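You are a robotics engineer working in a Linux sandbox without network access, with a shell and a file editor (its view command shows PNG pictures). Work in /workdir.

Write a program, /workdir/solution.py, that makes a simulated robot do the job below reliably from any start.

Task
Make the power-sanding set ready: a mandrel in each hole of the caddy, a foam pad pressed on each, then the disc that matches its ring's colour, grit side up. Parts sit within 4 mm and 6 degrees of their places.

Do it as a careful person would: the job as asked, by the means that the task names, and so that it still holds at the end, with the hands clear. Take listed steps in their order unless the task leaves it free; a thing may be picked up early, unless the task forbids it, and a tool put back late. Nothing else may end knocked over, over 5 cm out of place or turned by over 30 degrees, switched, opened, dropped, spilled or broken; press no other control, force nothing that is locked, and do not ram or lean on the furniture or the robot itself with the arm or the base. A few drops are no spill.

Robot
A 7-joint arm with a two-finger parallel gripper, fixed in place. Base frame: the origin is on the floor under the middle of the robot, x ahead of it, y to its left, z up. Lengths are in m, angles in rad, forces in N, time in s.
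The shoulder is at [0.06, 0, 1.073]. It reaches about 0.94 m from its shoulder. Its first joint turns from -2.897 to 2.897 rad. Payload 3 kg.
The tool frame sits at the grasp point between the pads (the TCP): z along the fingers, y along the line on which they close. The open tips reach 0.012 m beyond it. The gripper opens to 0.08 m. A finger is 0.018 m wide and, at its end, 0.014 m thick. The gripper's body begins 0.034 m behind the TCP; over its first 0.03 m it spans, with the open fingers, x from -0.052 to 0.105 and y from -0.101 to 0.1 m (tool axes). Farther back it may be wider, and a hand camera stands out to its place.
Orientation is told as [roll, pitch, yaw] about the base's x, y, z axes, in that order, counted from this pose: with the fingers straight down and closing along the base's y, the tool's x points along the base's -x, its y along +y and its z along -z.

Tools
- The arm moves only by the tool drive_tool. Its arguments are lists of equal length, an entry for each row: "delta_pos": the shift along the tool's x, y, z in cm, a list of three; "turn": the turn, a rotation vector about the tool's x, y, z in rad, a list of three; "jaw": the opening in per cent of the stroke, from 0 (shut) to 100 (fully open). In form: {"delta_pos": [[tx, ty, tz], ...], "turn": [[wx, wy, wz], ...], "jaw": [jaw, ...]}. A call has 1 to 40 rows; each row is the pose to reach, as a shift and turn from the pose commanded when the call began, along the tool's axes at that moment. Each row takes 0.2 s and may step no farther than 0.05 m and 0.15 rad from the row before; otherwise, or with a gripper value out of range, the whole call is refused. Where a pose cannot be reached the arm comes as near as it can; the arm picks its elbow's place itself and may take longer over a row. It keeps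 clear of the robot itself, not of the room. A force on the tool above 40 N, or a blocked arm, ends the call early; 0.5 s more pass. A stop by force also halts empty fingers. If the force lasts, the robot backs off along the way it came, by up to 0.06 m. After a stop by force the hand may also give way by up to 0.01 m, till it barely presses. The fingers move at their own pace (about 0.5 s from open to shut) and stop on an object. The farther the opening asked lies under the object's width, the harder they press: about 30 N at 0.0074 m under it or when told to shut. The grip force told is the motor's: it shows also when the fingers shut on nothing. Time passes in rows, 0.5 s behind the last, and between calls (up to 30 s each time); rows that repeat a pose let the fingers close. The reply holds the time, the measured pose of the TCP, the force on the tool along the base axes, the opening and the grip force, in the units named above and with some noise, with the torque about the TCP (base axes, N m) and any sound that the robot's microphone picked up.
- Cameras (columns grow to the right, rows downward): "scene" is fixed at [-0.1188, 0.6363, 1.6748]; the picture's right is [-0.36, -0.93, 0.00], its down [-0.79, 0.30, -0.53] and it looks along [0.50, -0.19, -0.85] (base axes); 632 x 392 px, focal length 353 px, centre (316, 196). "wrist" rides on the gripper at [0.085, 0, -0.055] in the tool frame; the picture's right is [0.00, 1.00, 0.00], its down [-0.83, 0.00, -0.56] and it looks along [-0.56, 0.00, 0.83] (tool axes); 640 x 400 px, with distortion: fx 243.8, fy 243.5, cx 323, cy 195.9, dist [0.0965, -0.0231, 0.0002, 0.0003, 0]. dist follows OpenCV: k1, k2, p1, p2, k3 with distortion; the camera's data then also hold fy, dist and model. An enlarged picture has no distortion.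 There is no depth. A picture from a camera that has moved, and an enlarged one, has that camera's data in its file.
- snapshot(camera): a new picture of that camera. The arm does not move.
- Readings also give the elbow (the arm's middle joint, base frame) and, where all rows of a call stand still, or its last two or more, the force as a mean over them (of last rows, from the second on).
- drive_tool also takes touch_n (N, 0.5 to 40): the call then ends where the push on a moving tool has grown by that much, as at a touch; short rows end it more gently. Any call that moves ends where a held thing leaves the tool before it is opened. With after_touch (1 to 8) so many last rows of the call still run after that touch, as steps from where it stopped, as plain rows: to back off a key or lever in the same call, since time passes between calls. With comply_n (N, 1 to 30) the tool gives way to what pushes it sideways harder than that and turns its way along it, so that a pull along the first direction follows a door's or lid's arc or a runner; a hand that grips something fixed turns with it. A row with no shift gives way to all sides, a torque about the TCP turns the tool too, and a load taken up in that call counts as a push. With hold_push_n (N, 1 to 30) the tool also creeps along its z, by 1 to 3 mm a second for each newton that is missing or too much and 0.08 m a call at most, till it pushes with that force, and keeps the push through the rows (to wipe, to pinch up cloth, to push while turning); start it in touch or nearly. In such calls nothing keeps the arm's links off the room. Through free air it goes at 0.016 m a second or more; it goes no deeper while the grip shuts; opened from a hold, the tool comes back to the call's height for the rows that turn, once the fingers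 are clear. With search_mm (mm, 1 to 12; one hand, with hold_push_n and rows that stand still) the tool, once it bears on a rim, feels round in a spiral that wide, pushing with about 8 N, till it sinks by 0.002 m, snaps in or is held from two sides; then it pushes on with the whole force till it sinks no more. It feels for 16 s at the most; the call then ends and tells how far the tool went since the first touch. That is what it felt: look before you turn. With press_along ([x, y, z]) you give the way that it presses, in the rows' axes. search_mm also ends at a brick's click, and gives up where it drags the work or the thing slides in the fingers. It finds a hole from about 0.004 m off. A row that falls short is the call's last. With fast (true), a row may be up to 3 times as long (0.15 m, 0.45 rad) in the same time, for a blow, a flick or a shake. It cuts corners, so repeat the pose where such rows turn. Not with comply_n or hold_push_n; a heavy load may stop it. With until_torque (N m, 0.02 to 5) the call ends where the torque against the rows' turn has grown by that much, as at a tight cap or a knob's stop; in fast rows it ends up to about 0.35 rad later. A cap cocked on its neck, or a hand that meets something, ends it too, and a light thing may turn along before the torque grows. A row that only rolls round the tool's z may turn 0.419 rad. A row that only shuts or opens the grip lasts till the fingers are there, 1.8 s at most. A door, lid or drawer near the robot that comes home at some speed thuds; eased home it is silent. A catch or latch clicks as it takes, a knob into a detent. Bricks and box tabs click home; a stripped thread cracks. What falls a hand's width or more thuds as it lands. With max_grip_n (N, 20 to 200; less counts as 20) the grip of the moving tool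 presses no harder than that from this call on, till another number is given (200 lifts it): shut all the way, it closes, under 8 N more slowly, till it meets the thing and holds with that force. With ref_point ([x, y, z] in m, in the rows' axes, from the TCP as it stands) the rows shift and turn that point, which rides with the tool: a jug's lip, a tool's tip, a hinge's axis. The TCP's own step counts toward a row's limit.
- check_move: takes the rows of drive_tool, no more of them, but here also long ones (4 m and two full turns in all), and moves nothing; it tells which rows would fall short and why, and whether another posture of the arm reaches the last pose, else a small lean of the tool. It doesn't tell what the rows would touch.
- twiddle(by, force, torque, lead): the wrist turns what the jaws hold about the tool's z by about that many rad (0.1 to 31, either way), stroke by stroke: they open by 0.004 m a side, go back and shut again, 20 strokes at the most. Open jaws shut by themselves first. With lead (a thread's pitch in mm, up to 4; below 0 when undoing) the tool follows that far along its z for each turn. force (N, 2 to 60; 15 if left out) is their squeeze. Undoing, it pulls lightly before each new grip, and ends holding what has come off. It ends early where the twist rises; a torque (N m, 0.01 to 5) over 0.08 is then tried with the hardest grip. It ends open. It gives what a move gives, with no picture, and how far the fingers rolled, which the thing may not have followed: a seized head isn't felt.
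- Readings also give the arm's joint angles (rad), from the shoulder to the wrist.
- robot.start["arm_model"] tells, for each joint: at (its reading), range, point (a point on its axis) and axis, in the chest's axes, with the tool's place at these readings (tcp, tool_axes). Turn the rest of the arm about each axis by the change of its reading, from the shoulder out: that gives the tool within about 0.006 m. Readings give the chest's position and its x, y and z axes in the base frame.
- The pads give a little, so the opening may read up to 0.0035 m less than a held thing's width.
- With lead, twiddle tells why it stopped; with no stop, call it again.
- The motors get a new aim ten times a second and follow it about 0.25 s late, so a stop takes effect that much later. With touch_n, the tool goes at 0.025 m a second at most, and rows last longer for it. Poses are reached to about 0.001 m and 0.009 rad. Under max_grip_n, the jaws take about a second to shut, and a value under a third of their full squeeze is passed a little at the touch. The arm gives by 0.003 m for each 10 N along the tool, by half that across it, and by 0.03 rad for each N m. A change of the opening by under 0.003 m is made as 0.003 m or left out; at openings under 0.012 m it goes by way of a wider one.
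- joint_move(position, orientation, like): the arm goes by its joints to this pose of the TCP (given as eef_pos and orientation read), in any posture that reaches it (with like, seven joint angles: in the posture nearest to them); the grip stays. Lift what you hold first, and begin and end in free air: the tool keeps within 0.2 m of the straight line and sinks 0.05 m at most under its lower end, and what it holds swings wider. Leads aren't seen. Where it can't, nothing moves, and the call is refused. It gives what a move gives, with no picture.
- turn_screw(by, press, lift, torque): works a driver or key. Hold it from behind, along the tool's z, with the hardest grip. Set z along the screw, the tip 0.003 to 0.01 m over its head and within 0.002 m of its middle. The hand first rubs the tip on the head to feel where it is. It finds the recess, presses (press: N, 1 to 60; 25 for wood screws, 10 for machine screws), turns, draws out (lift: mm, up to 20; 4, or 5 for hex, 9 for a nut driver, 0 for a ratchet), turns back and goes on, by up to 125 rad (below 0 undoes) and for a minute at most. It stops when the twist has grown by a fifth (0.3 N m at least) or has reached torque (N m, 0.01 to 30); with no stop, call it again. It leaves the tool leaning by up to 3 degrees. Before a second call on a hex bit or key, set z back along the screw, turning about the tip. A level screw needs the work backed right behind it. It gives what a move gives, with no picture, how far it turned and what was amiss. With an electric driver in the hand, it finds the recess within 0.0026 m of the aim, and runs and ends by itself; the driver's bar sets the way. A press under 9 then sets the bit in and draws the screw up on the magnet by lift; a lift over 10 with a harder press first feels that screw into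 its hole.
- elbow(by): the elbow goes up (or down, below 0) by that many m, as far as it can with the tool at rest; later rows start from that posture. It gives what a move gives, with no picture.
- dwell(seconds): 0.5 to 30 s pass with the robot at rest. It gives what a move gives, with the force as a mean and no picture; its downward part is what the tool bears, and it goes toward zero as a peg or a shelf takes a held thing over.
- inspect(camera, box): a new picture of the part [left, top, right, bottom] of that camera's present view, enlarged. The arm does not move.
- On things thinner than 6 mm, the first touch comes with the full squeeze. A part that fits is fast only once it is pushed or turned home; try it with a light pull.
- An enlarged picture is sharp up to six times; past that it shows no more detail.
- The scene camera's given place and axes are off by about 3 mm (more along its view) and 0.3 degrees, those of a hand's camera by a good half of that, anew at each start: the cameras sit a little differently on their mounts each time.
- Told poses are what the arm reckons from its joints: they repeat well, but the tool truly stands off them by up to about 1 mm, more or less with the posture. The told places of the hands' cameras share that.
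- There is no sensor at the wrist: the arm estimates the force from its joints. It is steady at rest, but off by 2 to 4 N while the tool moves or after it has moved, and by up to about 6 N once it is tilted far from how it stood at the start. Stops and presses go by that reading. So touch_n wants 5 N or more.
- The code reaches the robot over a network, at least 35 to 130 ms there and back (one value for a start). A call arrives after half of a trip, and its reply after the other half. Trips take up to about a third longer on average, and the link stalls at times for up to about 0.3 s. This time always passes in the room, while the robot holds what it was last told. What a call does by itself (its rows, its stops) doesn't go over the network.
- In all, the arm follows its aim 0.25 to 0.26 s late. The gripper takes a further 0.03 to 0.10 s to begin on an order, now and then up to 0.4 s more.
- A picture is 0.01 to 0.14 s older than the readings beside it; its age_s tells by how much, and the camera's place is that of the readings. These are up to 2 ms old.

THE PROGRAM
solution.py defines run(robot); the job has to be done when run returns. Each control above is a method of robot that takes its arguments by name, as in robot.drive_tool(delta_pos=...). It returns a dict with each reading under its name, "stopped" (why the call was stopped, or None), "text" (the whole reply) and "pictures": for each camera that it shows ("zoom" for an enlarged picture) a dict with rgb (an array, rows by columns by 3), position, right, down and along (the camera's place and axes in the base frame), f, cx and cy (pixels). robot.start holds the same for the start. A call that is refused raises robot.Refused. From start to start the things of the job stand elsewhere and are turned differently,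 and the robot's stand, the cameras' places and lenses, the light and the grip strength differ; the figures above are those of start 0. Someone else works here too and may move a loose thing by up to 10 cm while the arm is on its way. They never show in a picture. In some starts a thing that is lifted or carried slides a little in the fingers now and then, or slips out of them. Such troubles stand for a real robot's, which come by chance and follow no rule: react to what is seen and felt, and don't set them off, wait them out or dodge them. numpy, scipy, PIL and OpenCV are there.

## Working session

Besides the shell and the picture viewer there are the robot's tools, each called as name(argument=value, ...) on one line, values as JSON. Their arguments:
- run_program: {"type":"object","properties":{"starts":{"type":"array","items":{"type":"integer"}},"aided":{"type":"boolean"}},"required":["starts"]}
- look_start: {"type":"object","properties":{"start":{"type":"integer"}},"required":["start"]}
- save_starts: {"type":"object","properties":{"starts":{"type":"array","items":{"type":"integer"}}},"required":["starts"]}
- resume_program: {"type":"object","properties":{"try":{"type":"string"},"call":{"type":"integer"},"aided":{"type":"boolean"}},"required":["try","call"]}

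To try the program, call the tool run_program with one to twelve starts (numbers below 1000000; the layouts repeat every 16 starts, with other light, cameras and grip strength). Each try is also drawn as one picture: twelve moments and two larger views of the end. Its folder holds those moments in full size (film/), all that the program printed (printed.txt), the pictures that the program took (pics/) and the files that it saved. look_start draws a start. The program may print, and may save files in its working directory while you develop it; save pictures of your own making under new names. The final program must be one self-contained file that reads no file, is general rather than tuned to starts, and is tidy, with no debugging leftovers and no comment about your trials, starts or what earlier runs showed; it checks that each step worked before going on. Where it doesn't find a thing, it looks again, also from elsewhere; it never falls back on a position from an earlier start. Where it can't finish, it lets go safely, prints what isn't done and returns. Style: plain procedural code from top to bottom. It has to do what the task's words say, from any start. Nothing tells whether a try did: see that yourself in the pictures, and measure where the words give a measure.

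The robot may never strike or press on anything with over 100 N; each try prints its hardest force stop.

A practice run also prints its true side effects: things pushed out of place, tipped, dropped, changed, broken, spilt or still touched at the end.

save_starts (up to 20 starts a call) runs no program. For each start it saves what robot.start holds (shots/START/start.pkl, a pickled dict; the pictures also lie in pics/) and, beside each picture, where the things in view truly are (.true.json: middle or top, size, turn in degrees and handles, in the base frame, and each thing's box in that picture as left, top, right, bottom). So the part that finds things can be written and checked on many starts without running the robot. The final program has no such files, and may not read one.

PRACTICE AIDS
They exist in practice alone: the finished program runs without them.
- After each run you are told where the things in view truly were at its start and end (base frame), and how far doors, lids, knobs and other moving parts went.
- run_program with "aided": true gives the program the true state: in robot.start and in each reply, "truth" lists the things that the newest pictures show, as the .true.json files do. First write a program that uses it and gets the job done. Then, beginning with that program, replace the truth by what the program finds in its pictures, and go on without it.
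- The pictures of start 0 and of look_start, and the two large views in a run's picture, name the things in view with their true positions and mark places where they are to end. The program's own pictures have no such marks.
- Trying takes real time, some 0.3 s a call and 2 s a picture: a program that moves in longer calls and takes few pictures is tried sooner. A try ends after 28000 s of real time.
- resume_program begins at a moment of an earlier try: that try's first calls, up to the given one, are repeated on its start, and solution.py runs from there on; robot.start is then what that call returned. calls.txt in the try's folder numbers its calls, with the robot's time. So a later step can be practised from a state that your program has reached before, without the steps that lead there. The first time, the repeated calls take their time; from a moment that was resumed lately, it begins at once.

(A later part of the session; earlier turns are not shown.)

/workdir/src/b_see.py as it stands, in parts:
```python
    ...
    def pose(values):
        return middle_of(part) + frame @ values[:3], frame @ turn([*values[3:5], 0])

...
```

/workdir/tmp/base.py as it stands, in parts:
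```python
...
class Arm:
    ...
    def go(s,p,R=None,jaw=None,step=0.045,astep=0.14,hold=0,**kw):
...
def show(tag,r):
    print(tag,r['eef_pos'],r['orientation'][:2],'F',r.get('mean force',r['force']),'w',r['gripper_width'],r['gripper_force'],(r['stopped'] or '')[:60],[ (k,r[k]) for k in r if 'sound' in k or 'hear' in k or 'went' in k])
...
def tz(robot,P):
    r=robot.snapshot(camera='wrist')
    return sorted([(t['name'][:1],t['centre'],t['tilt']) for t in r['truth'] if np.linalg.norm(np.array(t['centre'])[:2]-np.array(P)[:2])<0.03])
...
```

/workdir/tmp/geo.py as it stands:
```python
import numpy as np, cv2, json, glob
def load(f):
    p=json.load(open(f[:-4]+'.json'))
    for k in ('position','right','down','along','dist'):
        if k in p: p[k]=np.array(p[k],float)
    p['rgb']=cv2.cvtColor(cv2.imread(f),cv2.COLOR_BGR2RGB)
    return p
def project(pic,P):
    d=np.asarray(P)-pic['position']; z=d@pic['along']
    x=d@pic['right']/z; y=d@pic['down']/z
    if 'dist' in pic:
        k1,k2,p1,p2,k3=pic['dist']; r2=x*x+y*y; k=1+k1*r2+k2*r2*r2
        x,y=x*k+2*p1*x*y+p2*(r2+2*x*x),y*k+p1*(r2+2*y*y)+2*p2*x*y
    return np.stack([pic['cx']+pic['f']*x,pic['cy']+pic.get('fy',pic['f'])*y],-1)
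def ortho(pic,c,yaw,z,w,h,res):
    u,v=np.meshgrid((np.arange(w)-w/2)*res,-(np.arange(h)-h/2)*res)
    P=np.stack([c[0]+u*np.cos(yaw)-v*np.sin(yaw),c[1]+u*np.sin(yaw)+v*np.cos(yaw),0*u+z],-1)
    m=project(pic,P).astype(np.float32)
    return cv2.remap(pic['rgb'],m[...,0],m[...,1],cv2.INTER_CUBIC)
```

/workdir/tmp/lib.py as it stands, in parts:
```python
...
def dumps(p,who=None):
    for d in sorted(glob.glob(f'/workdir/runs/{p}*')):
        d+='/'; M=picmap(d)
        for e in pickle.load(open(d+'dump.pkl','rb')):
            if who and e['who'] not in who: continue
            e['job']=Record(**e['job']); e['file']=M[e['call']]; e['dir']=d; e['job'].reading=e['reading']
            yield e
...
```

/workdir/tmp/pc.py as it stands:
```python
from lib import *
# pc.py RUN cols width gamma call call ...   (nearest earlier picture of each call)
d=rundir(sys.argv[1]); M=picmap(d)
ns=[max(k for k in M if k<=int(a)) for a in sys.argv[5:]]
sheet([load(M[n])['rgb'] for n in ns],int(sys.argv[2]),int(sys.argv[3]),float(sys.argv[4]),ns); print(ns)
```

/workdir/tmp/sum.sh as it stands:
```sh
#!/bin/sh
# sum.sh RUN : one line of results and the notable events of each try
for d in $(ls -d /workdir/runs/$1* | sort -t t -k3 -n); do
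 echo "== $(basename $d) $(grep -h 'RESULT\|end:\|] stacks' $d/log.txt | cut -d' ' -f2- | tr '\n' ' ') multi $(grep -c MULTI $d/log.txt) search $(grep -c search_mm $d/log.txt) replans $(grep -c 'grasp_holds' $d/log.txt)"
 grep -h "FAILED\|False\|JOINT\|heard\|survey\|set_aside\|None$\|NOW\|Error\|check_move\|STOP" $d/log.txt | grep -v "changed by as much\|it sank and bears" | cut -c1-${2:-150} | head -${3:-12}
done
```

```bash
cd /workdir; tmp/sum.sh 024
```

```text
== 024_start3 survey loose [6, 6, 6] stacks [0, 0, 0, 0, 0, 0] trays 5 stacks [3, 3, 3, 3, 3, 3] end: clock 782.4 cpu 43 RESULT 111 111 ?11 111 121 001 worst 1.7 mm 0 deg  multi 18 search 0 replans 1
[27] survey loose [6, 6, 6] stacks [0, 0, 0, 0, 0, 0] trays 5
[115] lower_mandrel   False off [0.9, 0.7, 21.4]
[129] lower_mandrel   False off [0.2, 0.3, 21.8]
[641] press   False
== 024_start4 survey loose [7, 6, 6] stacks [0, 0, 0, 0, 0, 0] trays 5 stacks [3, 3, 3, 3, 3, 3] end: clock 794.7 cpu 59 RESULT 011 112 1?2 001 ?12 11? worst 2.3 mm 0 deg  multi 16 search 0 replans 0
[27] survey loose [7, 6, 6] stacks [0, 0, 0, 0, 0, 0] trays 5
[30] remeasure   False black 1 views share 0.26 at [244.2, 532.3, 778.3] tilt 35.3 hsv [148.9, 0.1, 0.2] 
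[226]   STOP drive_tool stopped in row 4: the held thing left the tool; the commanded pose is now the measured one {} [0.5686, 0.101, 0.7656] 0.0324
[240]   STOP drive_tool stopped in row 4: the held thing left the tool; the commanded pose is now the measured one {} [0.6652, 0.087, 0.7631] 0.0346
[290]   STOP drive_tool stopped in row 4: the held thing left the tool; the commanded pose is now the measured one {} [0.7351, 0.0526, 0.7631] 0.034
[376]   STOP drive_tool stopped in row 1: the force on the tool passed its limit at 40 N (the readings are from after the stop); the c {} [0.5685, 0.0
[447]   STOP drive_tool stopped in row 4: the held thing left the tool; the commanded pose is now the measured one {} [0.7351, 0.0518, 0.7627] 0.034
== 024_start5 survey loose [7, 6, 12] stacks [0, 0, 0, 0, 0, 0] trays 5 stacks [3, 3, 3, 3, 3, 3] end: clock 803.5 cpu 74 RESULT ?33 133 233 0?2 122 11? worst 2.8 mm 0 deg  multi 12 search 0 replans 0
[18] study_table caddy [398.9, 273.0, 775.3, 548.6] wpbgyr card False
[29] survey loose [7, 6, 12] stacks [0, 0, 0, 0, 0, 0] trays 5
[31] remeasure   False black 1 views share 0.13 at [866.0, 713.9, 769.5] tilt 71.2 hsv [22.7, 0.0, 0.8] 
[428] remeasure   False white 1 views share 0.10 at [815.3, 414.7, 760.6] tilt 51.1 hsv [33.6, 0.4, 0.4] 
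[431] remeasure   False white 1 views share 0.25 at [638.2, 595.1, 769.0] tilt 55.3 hsv [30.6, 0.0, 0.8] 
[434] remeasure   False white 1 views share 0.12 at [529.0, 746.1, 761.2] tilt 22.3 hsv [32.0, 0.4, 0.6] 
[437] remeasure   False white 1 views share 0.00 at [425.8, 640.0, 765.3] tilt 46.0 hsv [33.9, 0.4, 0.5] 
[440] remeasure   False white 1 views share 0.24 at [549.8, 701.6, 757.8] tilt 19.7 hsv [27.9, 0.0, 0.8] 
[443] remeasure   False red 1 views share 0.00 at [666.3, 470.3, 765.8] tilt 44.1 hsv [34.1, 0.4, 0.4] 
[488] remeasure   False white 3 views share 0.92 at [683.2, 259.5, 761.8] tilt 0.1 hsv [39.1, 0.1, 0.4] 
[488] reach_for   False share 0.92 q [0.7, 0.8, -0.3, 1.7, 0.4, 0.7, -2.6]
[638] remeasure   False white 1 views share 0.30 at [648.4, 580.2, 763.7] tilt 52.9 hsv [30.5, 0.0, 0.8] 
== 024_start6 survey loose [7, 6, 6] stacks [0, 0, 0, 0, 0, 0] trays 4 survey loose [0, 1, 6] stacks [2, 2, 2, 1, 2, 2] trays 4 stacks [3, 3, 3, 3, 3, 3] end: clock 753.3 cpu 57 RESULT 122 122 011 ?12 111 0?? worst 2.0 mm 0 deg  multi 17 search 0 replans 1
[27] survey loose [7, 6, 6] stacks [0, 0, 0, 0, 0, 0] trays 4
[61] remeasure   False black 1 views share 0.38 at [21.3, 607.0, 778.3] tilt 34.9 hsv [159.1, 0.1, 0.3] 
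[396] remeasure   False orange 1 views share 0.43 at [543.8, 105.4, 747.1] tilt 4.2 hsv [33.1, 0.6, 0.6] ERR [2.7, -4.2, -13.8] truetilt 0
[407] survey loose [0, 1, 6] stacks [2, 2, 2, 1, 2, 2] trays 4
[516]   JOINT_MOVE [1.14, 0.148, 0.056, 1.691, -0.009, 1.525, 0.01]
== 024_start7 survey loose [6, 6, 6] stacks [0, 0, 0, 0, 0, 0] trays 5 stacks [3, 3, 3, 3, 3, 3] end: clock 786.6 cpu 53 RESULT ?01 122 114 0?1 111 01? worst 3.6 mm 0 deg  multi 15 search 1 replans 0
[27] survey loose [6, 6, 6] stacks [0, 0, 0, 0, 0, 0] trays 5
[327] remeasure   False orange 3 views share 0.09 at [535.4, 76.2, 761.5] tilt 0.6 hsv [93.5, 0.1, 0.2] 
[327] reach_for   False share 0.09 q [0.5, 0.4, -0.3, 2.4, 0.3, 0.4, -1.2]
[539] press   False
== 024_start10 survey loose [7, 6, 6] stacks [0, 0, 0, 0, 0, 0] trays 5 stacks [3, 3, 3, 3, 3, 3] end: clock 751.4 cpu 60 RESULT 111 ?11 121 111 122 0?? worst 2.0 mm 0 deg  multi 15 search 0 replans 0
[27] survey loose [7, 6, 6] stacks [0, 0, 0, 0, 0, 0] trays 5
[30] remeasure   False black 1 views share 0.40 at [300.9, 623.9, 766.3] tilt 68.8 hsv [152.3, 0.1, 0.3] 
== 024_start11 survey loose [8, 6, 6] stacks [0, 0, 0, 0, 0, 0] trays 5 survey loose [0, 0, 4] stacks [3, 2, 2, 2, 3, 2] trays 5 stacks [3, 3, 3, 3, 3, 3] end: clock 797.6 cpu 72 RESULT 111 111 111 011 021 ??? worst 1.5 mm 0 deg  multi 11 search 0 replans 0
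[27] survey loose [8, 6, 6] stacks [0, 0, 0, 0, 0, 0] trays 5
[32] remeasure   False black 1 views share 0.35 at [280.2, 864.4, 768.5] tilt 68.6 hsv [25.7, 0.2, 0.1] 
[35] remeasure   False black 1 views share 0.42 at [287.2, 660.0, 771.3] tilt 76.8 hsv [120.1, 0.0, 0.2] 
[38] remeasure   False black 1 views share 0.37 at [47.1, 556.8, 781.8] tilt 36.3 hsv [128.3, 0.1, 0.3] 
[41] remeasure   False black 1 views share 0.24 at [221.9, 552.9, 764.7] tilt 75.3 hsv [87.8, 0.1, 0.2] 
[44] remeasure   False black 1 views share 0.40 at [198.1, 694.0, 782.6] tilt 34.4 hsv [24.5, 0.1, 0.1] ERR [-7.9, 13.3, -8.8] truetilt 0
[228]   JOINT_MOVE [0.771, 0.138, 0.024, 1.709, -0.002, 1.508, 0.0]
[523]   STOP drive_tool stopped in row 4: the held thing left the tool; the commanded pose is now the measured one {} [0.6044, 0.2284, 0.8238] 0.0438
[525] measure_held   False MULTI share 0.21 top [0.0, 0.0, 4.0] axis [-0.0, 0.0] w 43.8 f 0 
[525] seat FAILED holding False at [604.5, 228.3, 823.9]
[537] survey loose [0, 0, 4] stacks [3, 2, 2, 2, 3, 2] trays 5
[648] press   False
== 024_start12 survey loose [7, 6, 6] stacks [0, 0, 0, 0, 0, 0] trays 5 stacks [3, 3, 3, 3, 3, 3] end: clock 751.3 cpu 54 RESULT ??1 111 101 111 121 11? worst 1.9 mm 0 deg  multi 19 search 0 replans 0
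[27] survey loose [7, 6, 6] stacks [0, 0, 0, 0, 0, 0] trays 5
[30] remeasure   False black 1 views share 0.27 at [123.0, 564.6, 779.2] tilt 36.6 hsv [138.8, 0.1, 0.2] 
[295] remeasure   False orange 3 views share 0.02 at [603.0, 188.3, 760.4] tilt 0.3 hsv [135.5, 0.1, 0.2] 
[295] reach_for   False share 0.02 q [0.1, 0.6, 0.2, 2.1, -0.2, 0.5, -0.9]
[391]   STOP drive_tool stopped in row 1: the force on the tool passed its limit at 40 N (the readings are from after the stop); the c {} [0.3655, 0.3
[618] press   False
```

```bash
cd /workdir && cat > tmp/lg.sh <<'E'
#!/bin/sh
# lg.sh RUN from to
awk -v a=$2 -v b=$3 '{n=substr($1,2,length($1)-2)+0; if(n>=a&&n<=b) print}' $(ls -d /workdir/runs/$1* | tail -1)/log.txt | sed 's/the commanded pose[^{]*//; s/stopped in row//; s/drive_tool//; s/   */ /g' | cut -c1-${4:-190}
E
chmod +x tmp/lg.sh; tmp/lg.sh 024_start4 218 243; echo; tmp/lg.sh 024_start4 362 392; echo;  tmp/lg.sh 024_start12 378 402; echo; tmp/lg.sh 024_start3 100 140
```

```text
[220] remeasure True orange 2 views share 0.95 at [567.7, 101.7, 758.7] tilt 18.4 hsv ERR [0.1, -0.1, -1.0] truetilt 19
[222] remeasure True orange 3 views share 0.96 at [567.6, 101.6, 758.6] tilt 18.6 hsv ERR [0.0, -0.1, -1.1] truetilt 19
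[225] reach_for True share 0.98 q [0.4, 0.5, -0.2, 2.3, 0.4, 0.4, -0.7]
[226] STOP 4: the held thing left the tool; {} [0.5686, 0.101, 0.7656] 0.0324
[231] remeasure True orange 1 views share 0.94 at [665.3, 87.2, 760.2] tilt 0.5 hsv ERR [0.2, -0.8, -0.8] truetilt 0
[231] plan_grasp pad orange at [665.3, 87.2, 760.2] tilt 0.5 -> lean 0 yaw 14 gap 2.4 stretch 0.534 cost 1.59
[234] remeasure True orange 2 views share 0.93 at [665.2, 87.2, 760.5] tilt 0.2 hsv ERR [0.2, -0.8, -0.5] truetilt 0
[236] remeasure True orange 3 views share 0.91 at [665.3, 87.3, 760.6] tilt 0.1 hsv ERR [0.3, -0.7, -0.4] truetilt 0
[239] reach_for True share 0.96 q [0.4, 0.7, -0.2, 1.9, 0.3, 0.5, -0.4]
[240] STOP 4: the held thing left the tool; {} [0.6652, 0.087, 0.7631] 0.0346

[363] press True
[364] is_seated True hole 5 share 0.94 off [-0.7, -0.1, -0.1] tilt 0.1 ERR [0.2, -0.0, -0.9] truetilt 0
[367] remeasure True orange 1 views share 0.99 at [567.4, 100.6, 758.1] tilt 17.6 hsv ERR [0.7, -0.2, -0.6] truetilt 18
[367] plan_grasp pad orange at [567.4, 100.6, 758.1] tilt 17.6 -> lean -18 yaw 12 gap 6.6 stretch 0.453 cost 1.39
[370] remeasure True orange 2 views share 0.91 at [567.2, 100.2, 758.1] tilt 19.3 hsv ERR [0.6, -0.4, -0.6] truetilt 18
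[372] remeasure True orange 3 views share 0.93 at [567.1, 100.1, 758.4] tilt 18.7 hsv ERR [0.5, -0.5, -0.3] truetilt 18
[375] reach_for True share 0.97 q [0.2, 0.5, -0.1, 2.3, 0.4, 0.4, -0.5]
[376] STOP 1: the force on the tool passed its limit at 40 N (the readings are from after the stop); the c {} [0.5685, 0.0996, 0.7655] 0.0362
[379] measure_held True MULTI share 0.93 top [3.3, -0.2, 8.0] axis [16.6, -0.0] w 35.4 f 12 ERR [0.9, 0.1, -0.5] truetilt 18
[382] follow_caddy True share 0.94 moved 0.3
[383] measure_seat hole 0 [0.1, -0.5, -0.2]
[384] measure_held True share 0.93 top [3.6, -0.7, 8.1] axis [16.5, -0.0] w 35.4 f 12 ERR [-0.2, -0.7, -1.3] truetilt 1
[386] measure_held True share 0.95 top [3.9, -0.8, 7.8] axis [16.2, -0.1] w 35.4 f 11 ERR [0.2, -0.3, -1.0] truetilt 1
[391] is_seated True hole 0 share 0.95 off [-0.0, 0.4, 0.2] tilt 0.2 ERR [0.3, 0.2, -0.6] truetilt 0

[381] measure_held True MULTI share 0.98 top [-3.3, 0.1, 0.4] axis [-0.8, -0.1] w 35.9 f 12 ERR [0.6, -0.5, -0.1] truetilt 0
[384] follow_caddy True share 0.99 moved 0.3
[385] measure_seat hole 1 [-0.3, 0.1, -0.0]
[386] measure_held True share 0.97 top [-3.1, -0.7, 0.7] axis [-0.5, -0.1] w 35.9 f 12 ERR [0.6, -0.4, -0.7] truetilt 0
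[388] measure_held True share 0.97 top [-3.0, -0.7, 0.6] axis [-0.5, -0.1] w 35.9 f 11 ERR [0.3, -0.2, -0.4] truetilt 0
[391] STOP 1: the force on the tool passed its limit at 40 N (the readings are from after the stop); the c {} [0.3655, 0.372, 0.8104] 0.058
[393] is_seated True hole 1 share 0.95 off [-0.7, 1.9, -0.2] tilt 0.2 ERR [-0.3, 0.1, -0.8] truetilt 0
[398] stay ['hold_push_n', 'press_along'] F [-2.6, -4.3, 14.8] z 0.8233
[401] press True
[402] is_seated True hole 1 share 0.94 off [-0.4, 2.1, -0.0] tilt 0.1 ERR [0.1, -0.7, -0.6] truetilt 0

[103] measure_held True MULTI share 0.84 top [0.2, 0.6, 0.1] axis [0.1, -0.0] w 32.7 f 35 ERR [0.5, 0.2, -0.1] truetilt 4
[106] follow_caddy True share 1.00 moved 0.1
[107] measure_seat hole 1 [-0.1, -0.1, 0.4]
[108] measure_held True share 0.88 top [0.1, -0.3, -0.5] axis [0.3, -0.0] w 32.7 f 35 ERR [1.2, -0.3, -0.6] truetilt 3
[110] measure_held True share 0.86 top [0.0, -0.3, -0.4] axis [0.5, -0.1] w 32.7 f 35 ERR [0.4, 0.3, -1.1] truetilt 4
[115] lower_mandrel False off [0.9, 0.7, 21.4]
[117] measure_held True share 0.86 top [-0.0, -0.3, -0.4] axis [0.6, -0.1] w 32.7 f 35 ERR [1.4, 0.6, -0.0] truetilt 4
[120] follow_caddy True share 1.00 moved 0.1
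[121] measure_seat hole 1 [-0.1, -0.0, 0.3]
[122] measure_held True share 0.87 top [-0.1, -0.3, -0.3] axis [0.6, -0.1] w 32.7 f 35 ERR [0.4, 0.3, -0.5] truetilt 3
[124] measure_held True share 0.86 top [-0.2, -0.3, -0.2] axis [0.7, -0.1] w 32.7 f 35 ERR [0.7, 1.2, -0.3] truetilt 4
[129] lower_mandrel False off [0.2, 0.3, 21.8]
[131] measure_held True share 0.86 top [-0.2, -0.3, -0.2] axis [0.8, -0.2] w 32.7 f 35 ERR [1.2, 1.0, -0.8] truetilt 4
[134] follow_caddy True share 1.00 moved 0.3
[135] measure_seat hole 1 [0.1, -0.3, 0.2]
[136] measure_held True share 0.87 top [-0.3, -0.3, -0.1] axis [0.8, -0.2] w 32.7 f 35 ERR [1.3, 0.4, -0.8] truetilt 3
[138] measure_held True share 0.86 top [-0.3, -0.3, -0.1] axis [0.9, -0.2] w 32.7 f 36 ERR [0.5, 0.5, -0.4] truetilt 4
```

```bash
cd /workdir && tmp/lg.sh 024_start3 88 102; tmp/lg.sh 024_start3 139 147; cd tmp; python3 pc.py 024_start3 3 480 0.55 99 103 110 138 145 146
```

```text
[88] is_seated True hole 5 share 0.92 off [-0.5, -0.6, -0.5] tilt 0.6 ERR [-0.6, -0.3, -1.1] truetilt 0
[91] remeasure True black 1 views share 0.93 at [236.8, 538.2, 795.2] tilt 0.7 hsv ERR [-0.5, 0.1, -0.3] truetilt 0
[91] plan_grasp mandrel black at [236.8, 538.2, 795.2] tilt 0.7 -> lean 0 yaw 56 gap 18.1 stretch 0.485 cost 0.26
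[94] remeasure True black 2 views share 0.95 at [236.8, 538.2, 795.4] tilt 0.4 hsv ERR [-0.3, 0.3, -0.1] truetilt 0
[96] remeasure True black 3 views share 0.95 at [236.8, 538.1, 795.5] tilt 0.3 hsv ERR [-0.2, 0.2, 0.0] truetilt 0
[99] reach_for True share 0.96 q [0.8, 0.6, 0.4, 2.1, -0.5, 0.5, -0.7]
[144] lower_mandrel True off [0.7, 0.5, -0.3]
[147] is_seated True hole 1 share 0.95 off [-0.1, -0.0, -0.2] tilt 0.3 ERR [0.2, -0.4, -0.9] truetilt 0
[98, 102, 110, 138, 138, 138]
```

```bash
cd /workdir/tmp; python3 pc.py 024_start3 3 520 0.5 103 110 136; python3 - <<'E'
from lib import *
for e in dumps('024_start3',['measure_held']):
    if e['call'] in (102,110,136): print(e['call'],[t for t in e['truth'] if t['tilt']>1 and 'man' in t['name']], e['job'].position, e['job'].axes[:,0])
E
```

```text
[102, 110, 136]
102 [{'name': 'sanding mandrel', 'centre': [0.236, 0.538, 0.831], 'size': [0.05, 0.05, 0.047], 'yaw': 14.0, 'tilt': 4, 'foot_top_z': [0.806, 0.857]}] [0.24 0.54 0.85] [ 0.61 -0.79 -0.  ]
110 [{'name': 'sanding mandrel', 'centre': [0.377, 0.534, 0.813], 'size': [0.05, 0.05, 0.047], 'yaw': -24.0, 'tilt': 4, 'foot_top_z': [0.787, 0.838]}] [0.38 0.53 0.83] [-0.   -1.    0.01]
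136 [{'name': 'sanding mandrel', 'centre': [0.377, 0.534, 0.885], 'size': [0.05, 0.05, 0.047], 'yaw': -24.0, 'tilt': 3, 'foot_top_z': [0.859, 0.911]}] [0.38 0.53 0.91] [-0.   -1.    0.01]
```

View /workdir/tmp/a.png

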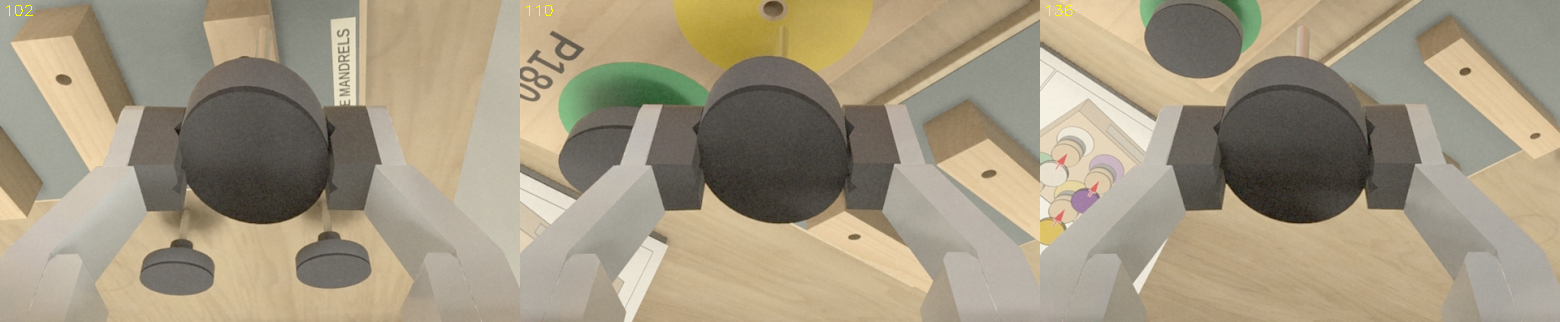

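```bash
cd /workdir && tmp/lg.sh 024_start7 505 552 170; tmp/lg.sh 024_start3 637 650; tmp/lg.sh 024_start11 644 655;  tmp/lg.sh 024_start12 614 626; grep -h "is_seated" runs/024_start7/log.txt | tail -6; tmp/lg.sh 024_start11 514 545
```

```text
[507] remeasure True purple 1 views share 0.83 at [630.1, 195.6, 763.1] tilt 1.3 hsv ERR [-0.8, 0.6, 0.6] truetilt 0
[507] plan_grasp disc purple at [630.1, 195.6, 763.1] tilt 1.3 -> lean 0 yaw 71 gap 5.2 stretch 0.522 cost 0.50
[510] remeasure True purple 2 views share 0.84 at [630.1, 195.8, 762.9] tilt 1.0 hsv ERR [-0.9, 0.7, 0.4] truetilt 0
[512] remeasure True purple 3 views share 0.89 at [630.1, 195.1, 763.2] tilt 0.4 hsv ERR [-0.9, 0.2, 0.7] truetilt 0
[515] reach_for True share 0.93 q [0.4, 0.7, -0.1, 2.0, 0.1, 0.5, -1.3]
[519] measure_held True MULTI share 0.94 top [0.0, -0.3, 3.9] axis [0.0, 0.9] w 50.6 f 35 ERR [0.2, -0.3, -0.1] truetilt 1
[522] follow_caddy True share 0.96 moved 0.2
[523] measure_seat hole 1 [0.5, 0.2, -0.1]
[524] measure_held True share 0.93 top [-0.0, -0.2, 4.0] axis [0.0, 0.7] w 50.6 f 35 ERR [-0.1, -0.6, -0.2] truetilt 0
[526] measure_held True share 0.96 top [0.1, -0.1, 3.9] axis [0.1, 0.8] w 50.6 f 35 ERR [0.0, -0.4, 0.5] truetilt 1
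[528] STOP 3: the force on the tool changed by as much as was asked; {} [0.361, 0.3244, 0.8223] 0.0506
[531] is_seated True hole 1 share 0.83 off [1.1, -0.5, 0.4] tilt 1.1 ERR [0.1, -0.8, -0.2] truetilt 0
[536] stay ['hold_push_n', 'press_along'] F [-1.8, -2.1, 14.4] z 0.8280
[539] press False
[544] stay ['hold_push_n', 'press_along'] F [-2.6, -0.8, 14.7] z 0.8279
[547] press True
[548] is_seated True hole 1 share 0.84 off [1.2, -0.4, 0.1] tilt 0.9 ERR [0.2, -0.7, -0.5] truetilt 0
[551] remeasure True red 1 views share 0.88 at [683.8, 249.5, 762.7] tilt 1.1 hsv ERR [-0.2, 0.4, 0.2] truetilt 0
[551] plan_grasp disc red at [683.8, 249.5, 762.7] tilt 1.1 -> lean 0 yaw 46 gap 5.6 stretch 0.595 cost 0.37
[638] stay ['hold_push_n', 'press_along'] F [-0.1, -4.6, 14.2] z 0.8282
[641] press False
[646] stay ['hold_push_n', 'press_along'] F [-3.4, -6.5, 14.6] z 0.8284
[649] press True
[650] is_seated True hole 3 share 0.81 off [-0.0, 1.4, -0.1] tilt 0.6 ERR [0.1, 0.5, -0.7] truetilt 0
[645] stay ['hold_push_n', 'press_along'] F [-4.4, -4.0, 14.5] z 0.8283
[648] press False
[653] stay ['hold_push_n', 'press_along'] F [-4.6, -2.0, 14.8] z 0.8281
[615] stay ['hold_push_n', 'press_along'] F [-2.2, -4.7, 14.6] z 0.8281
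[618] press False
[623] stay ['hold_push_n', 'press_along'] F [-1.1, -3.0, 14.9] z 0.8285
[626] press True
[663] is_seated   True hole 0 share 0.71 off [1.1, -1.3, 1.2] tilt 2.6 
[665] is_seated   True hole 1 share 0.85 off [1.2, -0.5, 0.0] tilt 0.5 ERR [0.2, -0.7, -0.6] truetilt 0
[667] is_seated   True hole 2 share 0.87 off [0.8, 0.9, -0.2] tilt 0.4 ERR [0.0, 0.0, -0.8] truetilt 0
[669] is_seated   True hole 3 share 0.90 off [-2.6, 1.1, -0.3] tilt 0.7 ERR [0.1, -0.4, -0.9] truetilt 0
[671] is_seated   True hole 4 share 0.74 off [-0.3, 0.8, 0.5] tilt 1.0 ERR [-0.4, -1.3, -0.1] truetilt 0
[673] is_seated   True hole 5 share 0.88 off [0.3, -0.2, -0.2] tilt 1.0 ERR [-0.5, 0.0, -0.8] truetilt 0
[516] remeasure True purple 2 views share 0.88 at [604.4, 228.2, 761.8] tilt 1.2 hsv ERR [0.5, -0.7, -0.7] truetilt 0
[518] remeasure True purple 3 views share 0.91 at [604.5, 227.8, 762.5] tilt 0.2 hsv ERR [0.5, -1.2, -0.0] truetilt 0
[521] reach_for True share 0.94 q [0.6, 0.6, -0.2, 2.0, 0.2, 0.5, -1.2]
[523] STOP 4: the held thing left the tool; {} [0.6044, 0.2284, 0.8238] 0.0438
[525] measure_held False MULTI share 0.21 top [0.0, 0.0, 4.0] axis [-0.0, 0.0] w 43.8 f 0 
[525] seat FAILED holding False at [604.5, 228.3, 823.9]
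[537] follow_caddy True share 0.88 moved 0.7
[537] survey loose [0, 0, 4] stacks [3, 2, 2, 2, 3, 2] trays 5
[540] remeasure True red 1 views share 0.89 at [660.0, 280.3, 762.1] tilt 1.1 hsv ERR [1.0, -0.7, -0.4] truetilt 0
[540] plan_grasp disc red at [660.0, 280.3, 762.1] tilt 1.1 -> lean 0 yaw -3 gap 5.7 stretch 0.587 cost 0.41
[543] remeasure True red 2 views share 0.82 at [659.9, 280.0, 762.9] tilt 1.4 hsv ERR [0.8, -1.0, 0.4] truetilt 0
[545] remeasure True red 3 views share 0.81 at [660.3, 280.2, 761.8] tilt 0.4 hsv ERR [1.3, -0.8, -0.7] truetilt 0
```

```bash
cd /workdir && grep -n "hole 3" runs/024_start7/log.txt | cut -c1-150; N=$(grep "is_seated.*hole 3" runs/024_start7/log.txt | sed -n 4p | sed 's/\[\([0-9]*\)\].*/\1/'); tmp/lg.sh 024_start7 $((N-20)) $((N+1)); grep -h "purple" runs/024_start11/log.txt | tail -5 | cut -c1-170; python3 - <<'E'
import re,glob,numpy as np
for kind,lo,hi in (('mandrel',0,35),('pad',35,45),('disc',45,60)):
    pass
rows={}
for f in sorted(glob.glob('/workdir/runs/024*/log.txt')):
    kind=None
    for l in open(f):
        m=re.search(r'plan_grasp (\w+).*lean (-?\d+)',l)
        if m: kind=m[1]; lean=int(m[2])
        m=re.search(r'measure_held +True( MULTI)? share ([\d.]+) .*ERR \[(.*)\] truetilt (\d+)',l)
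        if m: rows.setdefault(kind,[]).append([bool(m[1]),float(m[2]),*eval(m[3]),int(m[4]),lean])
for k,r in rows.items():
    r=np.array(r); print(k,len(r),'multi',r[:,0].mean().round(2),'share',np.percentile(r[:,1],[0,10,50]),'xy err',np.percentile(np.hypot(r[:,2],r[:,3]),[50,90,99,100]).round(1),'z',np.percentile(r[:,4],[0,50,100]),'tilt',np.bincount(r[:,5].astype(int))[:8])
E
```

```text
23:[76] measure_seat   hole 3 [-0.1, 0.7, -0.3]
27:[88] is_seated   True hole 3 share 0.96 off [-0.6, 0.3, -0.1] tilt 0.4 ERR [-1.0, -0.1, -0.8] truetilt 0
102:[267] measure_seat   hole 3 [0.1, -0.1, -0.1]
106:[275] is_seated   True hole 3 share 0.96 off [-0.9, 0.1, 0.2] tilt 0.6 ERR [-0.2, -0.3, 0.1] truetilt 0
109:[284] is_seated   True hole 3 share 0.96 off [-0.6, 0.7, 0.4] tilt 0.5 ERR [0.0, -0.8, 0.3] truetilt 0
255:[642] measure_seat   hole 3 [-0.1, -0.5, 0.1]
258:[652] is_seated   True hole 3 share 0.85 off [-2.6, 1.3, -0.1] tilt 1.1 ERR [0.1, -0.2, -0.7] truetilt 0
261:[661] is_seated   True hole 3 share 0.86 off [-2.6, 1.1, 0.1] tilt 1.0 ERR [0.1, -0.4, -0.6] truetilt 0
265:[669] is_seated   True hole 3 share 0.90 off [-2.6, 1.1, -0.3] tilt 0.7 ERR [0.1, -0.4, -0.9] truetilt 0
[634] reach_for True share 0.82 q [0.4, 0.9, -0.2, 1.5, 0.2, 0.8, -0.5]
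[638] measure_held True MULTI share 0.87 top [0.9, -0.5, 3.3] axis [1.0, -3.0] w 50.6 f 35 ERR [0.0, -0.7, -0.5] truetilt 2
[641] follow_caddy True share 0.97 moved 0.5
[642] measure_seat hole 3 [-0.1, -0.5, 0.1]
[644] measure_held True MULTI share 0.75 top [0.6, -0.4, 3.0] axis [-0.1, -3.1] w 50.6 f 34 ERR [0.2, -0.1, -0.3] truetilt 0
[647] measure_held True MULTI share 0.95 top [1.2, -0.5, 3.5] axis [0.9, -3.1] w 50.6 f 35 ERR [-0.4, -0.5, -0.6] truetilt 1
[652] is_seated True hole 3 share 0.85 off [-2.6, 1.3, -0.1] tilt 1.1 ERR [0.1, -0.2, -0.7] truetilt 0
[518] remeasure   True purple 3 views share 0.91 at [604.5, 227.8, 762.5] tilt 0.2 hsv  ERR [0.5, -1.2, -0.0] truetilt 0
[660] remeasure   True purple 1 views share 0.90 at [605.2, 228.0, 762.1] tilt 0.6 hsv  ERR [0.2, -1.0, -0.4] truetilt 0
[660] plan_grasp disc purple at [605.2, 228.0, 762.1] tilt 0.6 -> lean 0 yaw 37 gap 5.7 stretch 0.512 cost 0.33
[663] remeasure   True purple 2 views share 0.89 at [605.4, 228.1, 761.6] tilt 1.0 hsv  ERR [0.4, -0.9, -0.9] truetilt 0
[665] remeasure   True purple 3 views share 0.96 at [605.3, 227.6, 762.4] tilt 0.1 hsv  ERR [0.3, -1.4, -0.1] truetilt 0
mandrel 126 multi 0.13 share [0.8   0.86  0.895] xy err [0.9 1.7 2.9 3.3] z [-2.7 -0.8  0.4] tilt [20 59 24 11 12]
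pad 121 multi 0.19 share [0.78 0.88 0.95] xy err [0.8 1.6 2.  2.2] z [-2.2 -0.5  0.9] tilt [86 31  0  0  0  0  0  0]
disc 120 multi 0.67 share [0.75 0.79 0.93] xy err [0.6 1.3 1.7 1.8] z [-2.4  -0.65  0.8 ] tilt [44 56 13  5  1  1]
```

```bash
cd /workdir && cat tmp/base.py > solution.py && cat >> solution.py <<'E'
def run(robot):
    r=robot.dwell(seconds=0.5); robot.start.update(r); a=Arm(robot); a.jaw=42.5
    show('s',r); print(tz(robot,a.p))
    for j in (46,50,54,58,62,66,72):
        show(j,a.go(a.p,jaw=j,hold=3))
    print(tz(robot,a.p))
E
```

```text
(no output)
```

resume_program(try="024_start12", call=390, aided=true)

```text
start 12: the program ran to its end; ended at 450 s after 10 calls; force stops 0; side effects: none; picture: runs/025_start12/film.png
truly, at the start (base frame, m): mandrel caddy middle [0.39, 0.399, 0.758], turned -47.0 degrees; sanding mandrel middle [0.201, 0.603, 0.772], turned -172.0 degrees; foam pad middle [0.466, 0.199, 0.755], turned 165.0 degrees; abrasive disc middle [0.708, 0.298, 0.76], turned -44.0 degrees; sanding mandrel middle [0.159, 0.451, 0.763], turned 178.0 degrees; foam pad middle [0.558, 0.121, 0.755], turned -108.0 degrees; abrasive disc middle [0.596, 0.3, 0.76], turned -44.0 degrees; sanding mandrel middle [0.122, 0.704, 0.763], turned 36.0 degrees; foam pad middle [0.615, 0.04, 0.755], turned 129.0 degrees; abrasive disc middle [0.767, 0.242, 0.76], turned -44.0 degrees; sanding mandrel middle [0.284, 0.576, 0.772], turned -44.0 degrees; foam pad middle [0.525, 0.269, 0.755], turned -57.0 degrees; abrasive disc middle [0.715, 0.187, 0.76], turned -44.0 degrees; sanding mandrel middle [0.195, 0.776, 0.763], turned -124.0 degrees; foam pad middle [0.603, 0.189, 0.755], turned -44.0 degrees; abrasive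 disc middle [0.655, 0.244, 0.76], turned -44.0 degrees
truly, at the end (base frame, m): mandrel caddy middle [0.39, 0.399, 0.758], turned -47.0 degrees; sanding mandrel middle [0.308, 0.433, 0.776], turned 172.0 degrees; foam pad middle [0.484, 0.377, 0.805], turned 174.0 degrees; sanding mandrel middle [0.484, 0.377, 0.776], turned 139.0 degrees; foam pad middle [0.429, 0.437, 0.805], turned -64.0 degrees; sanding mandrel middle [0.362, 0.374, 0.776], turned 64.0 degrees; foam pad middle [0.308, 0.433, 0.805], turned -171.0 degrees; abrasive disc middle [0.767, 0.242, 0.76], turned -44.0 degrees; sanding mandrel middle [0.43, 0.436, 0.776], turned -69.0 degrees; foam pad middle [0.362, 0.374, 0.805], turned -42.0 degrees; abrasive disc middle [0.715, 0.187, 0.76], turned -44.0 degrees; sanding mandrel middle [0.416, 0.315, 0.776], turned 176.0 degrees; sanding mandrel middle [0.376, 0.495, 0.776], turned -56.0 degrees; foam pad middle [0.375, 0.494, 0.805], turned 1.0 degrees; bare mandrels board middle [0.249, 0.604, 0.756], turned -44.0 degrees; pads and discs board middle [0.625, 0.212, 0.749], turned -44.0 degrees
s [0.3657, 0.3722, 0.8105] [-0.002, -0.009] F [0.92, -0.6, 3.42] w 0.0359 12.1  []
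[('f', [0.362, 0.373, 0.804], 0), ('s', [0.362, 0.374, 0.775], 0)]
46 [0.3657, 0.3722, 0.8105] [-0.002, -0.009] F [0.88, -0.68, 3.58] w 0.0359 12.2  []
50 [0.3657, 0.3723, 0.8108] [-0.002, -0.018] F [0.38, -0.62, 2.74] w 0.0409 3.3  []
54 [0.3661, 0.3722, 0.8108] [0.0, -0.016] F [0.6, -0.79, 2.95] w 0.0435 4.0  []
58 [0.3653, 0.3725, 0.8105] [-0.002, -0.014] F [0.66, -1.58, 2.6] w 0.0464 1.8  []
62 [0.3653, 0.3726, 0.8108] [-0.002, -0.014] F [0.53, -1.19, 1.5] w 0.0496 0.2  []
66 [0.3652, 0.3728, 0.8098] [-0.002, -0.014] F [0.37, -1.13, 0.96] w 0.0525 0.0  []
72 [0.3652, 0.3728, 0.8098] [-0.002, -0.014] F [0.32, -1.15, 0.87] w 0.0575 0.0  []
[('f', [0.362, 0.374, 0.805], 0), ('s', [0.362, 0.374, 0.776], 0)]
```

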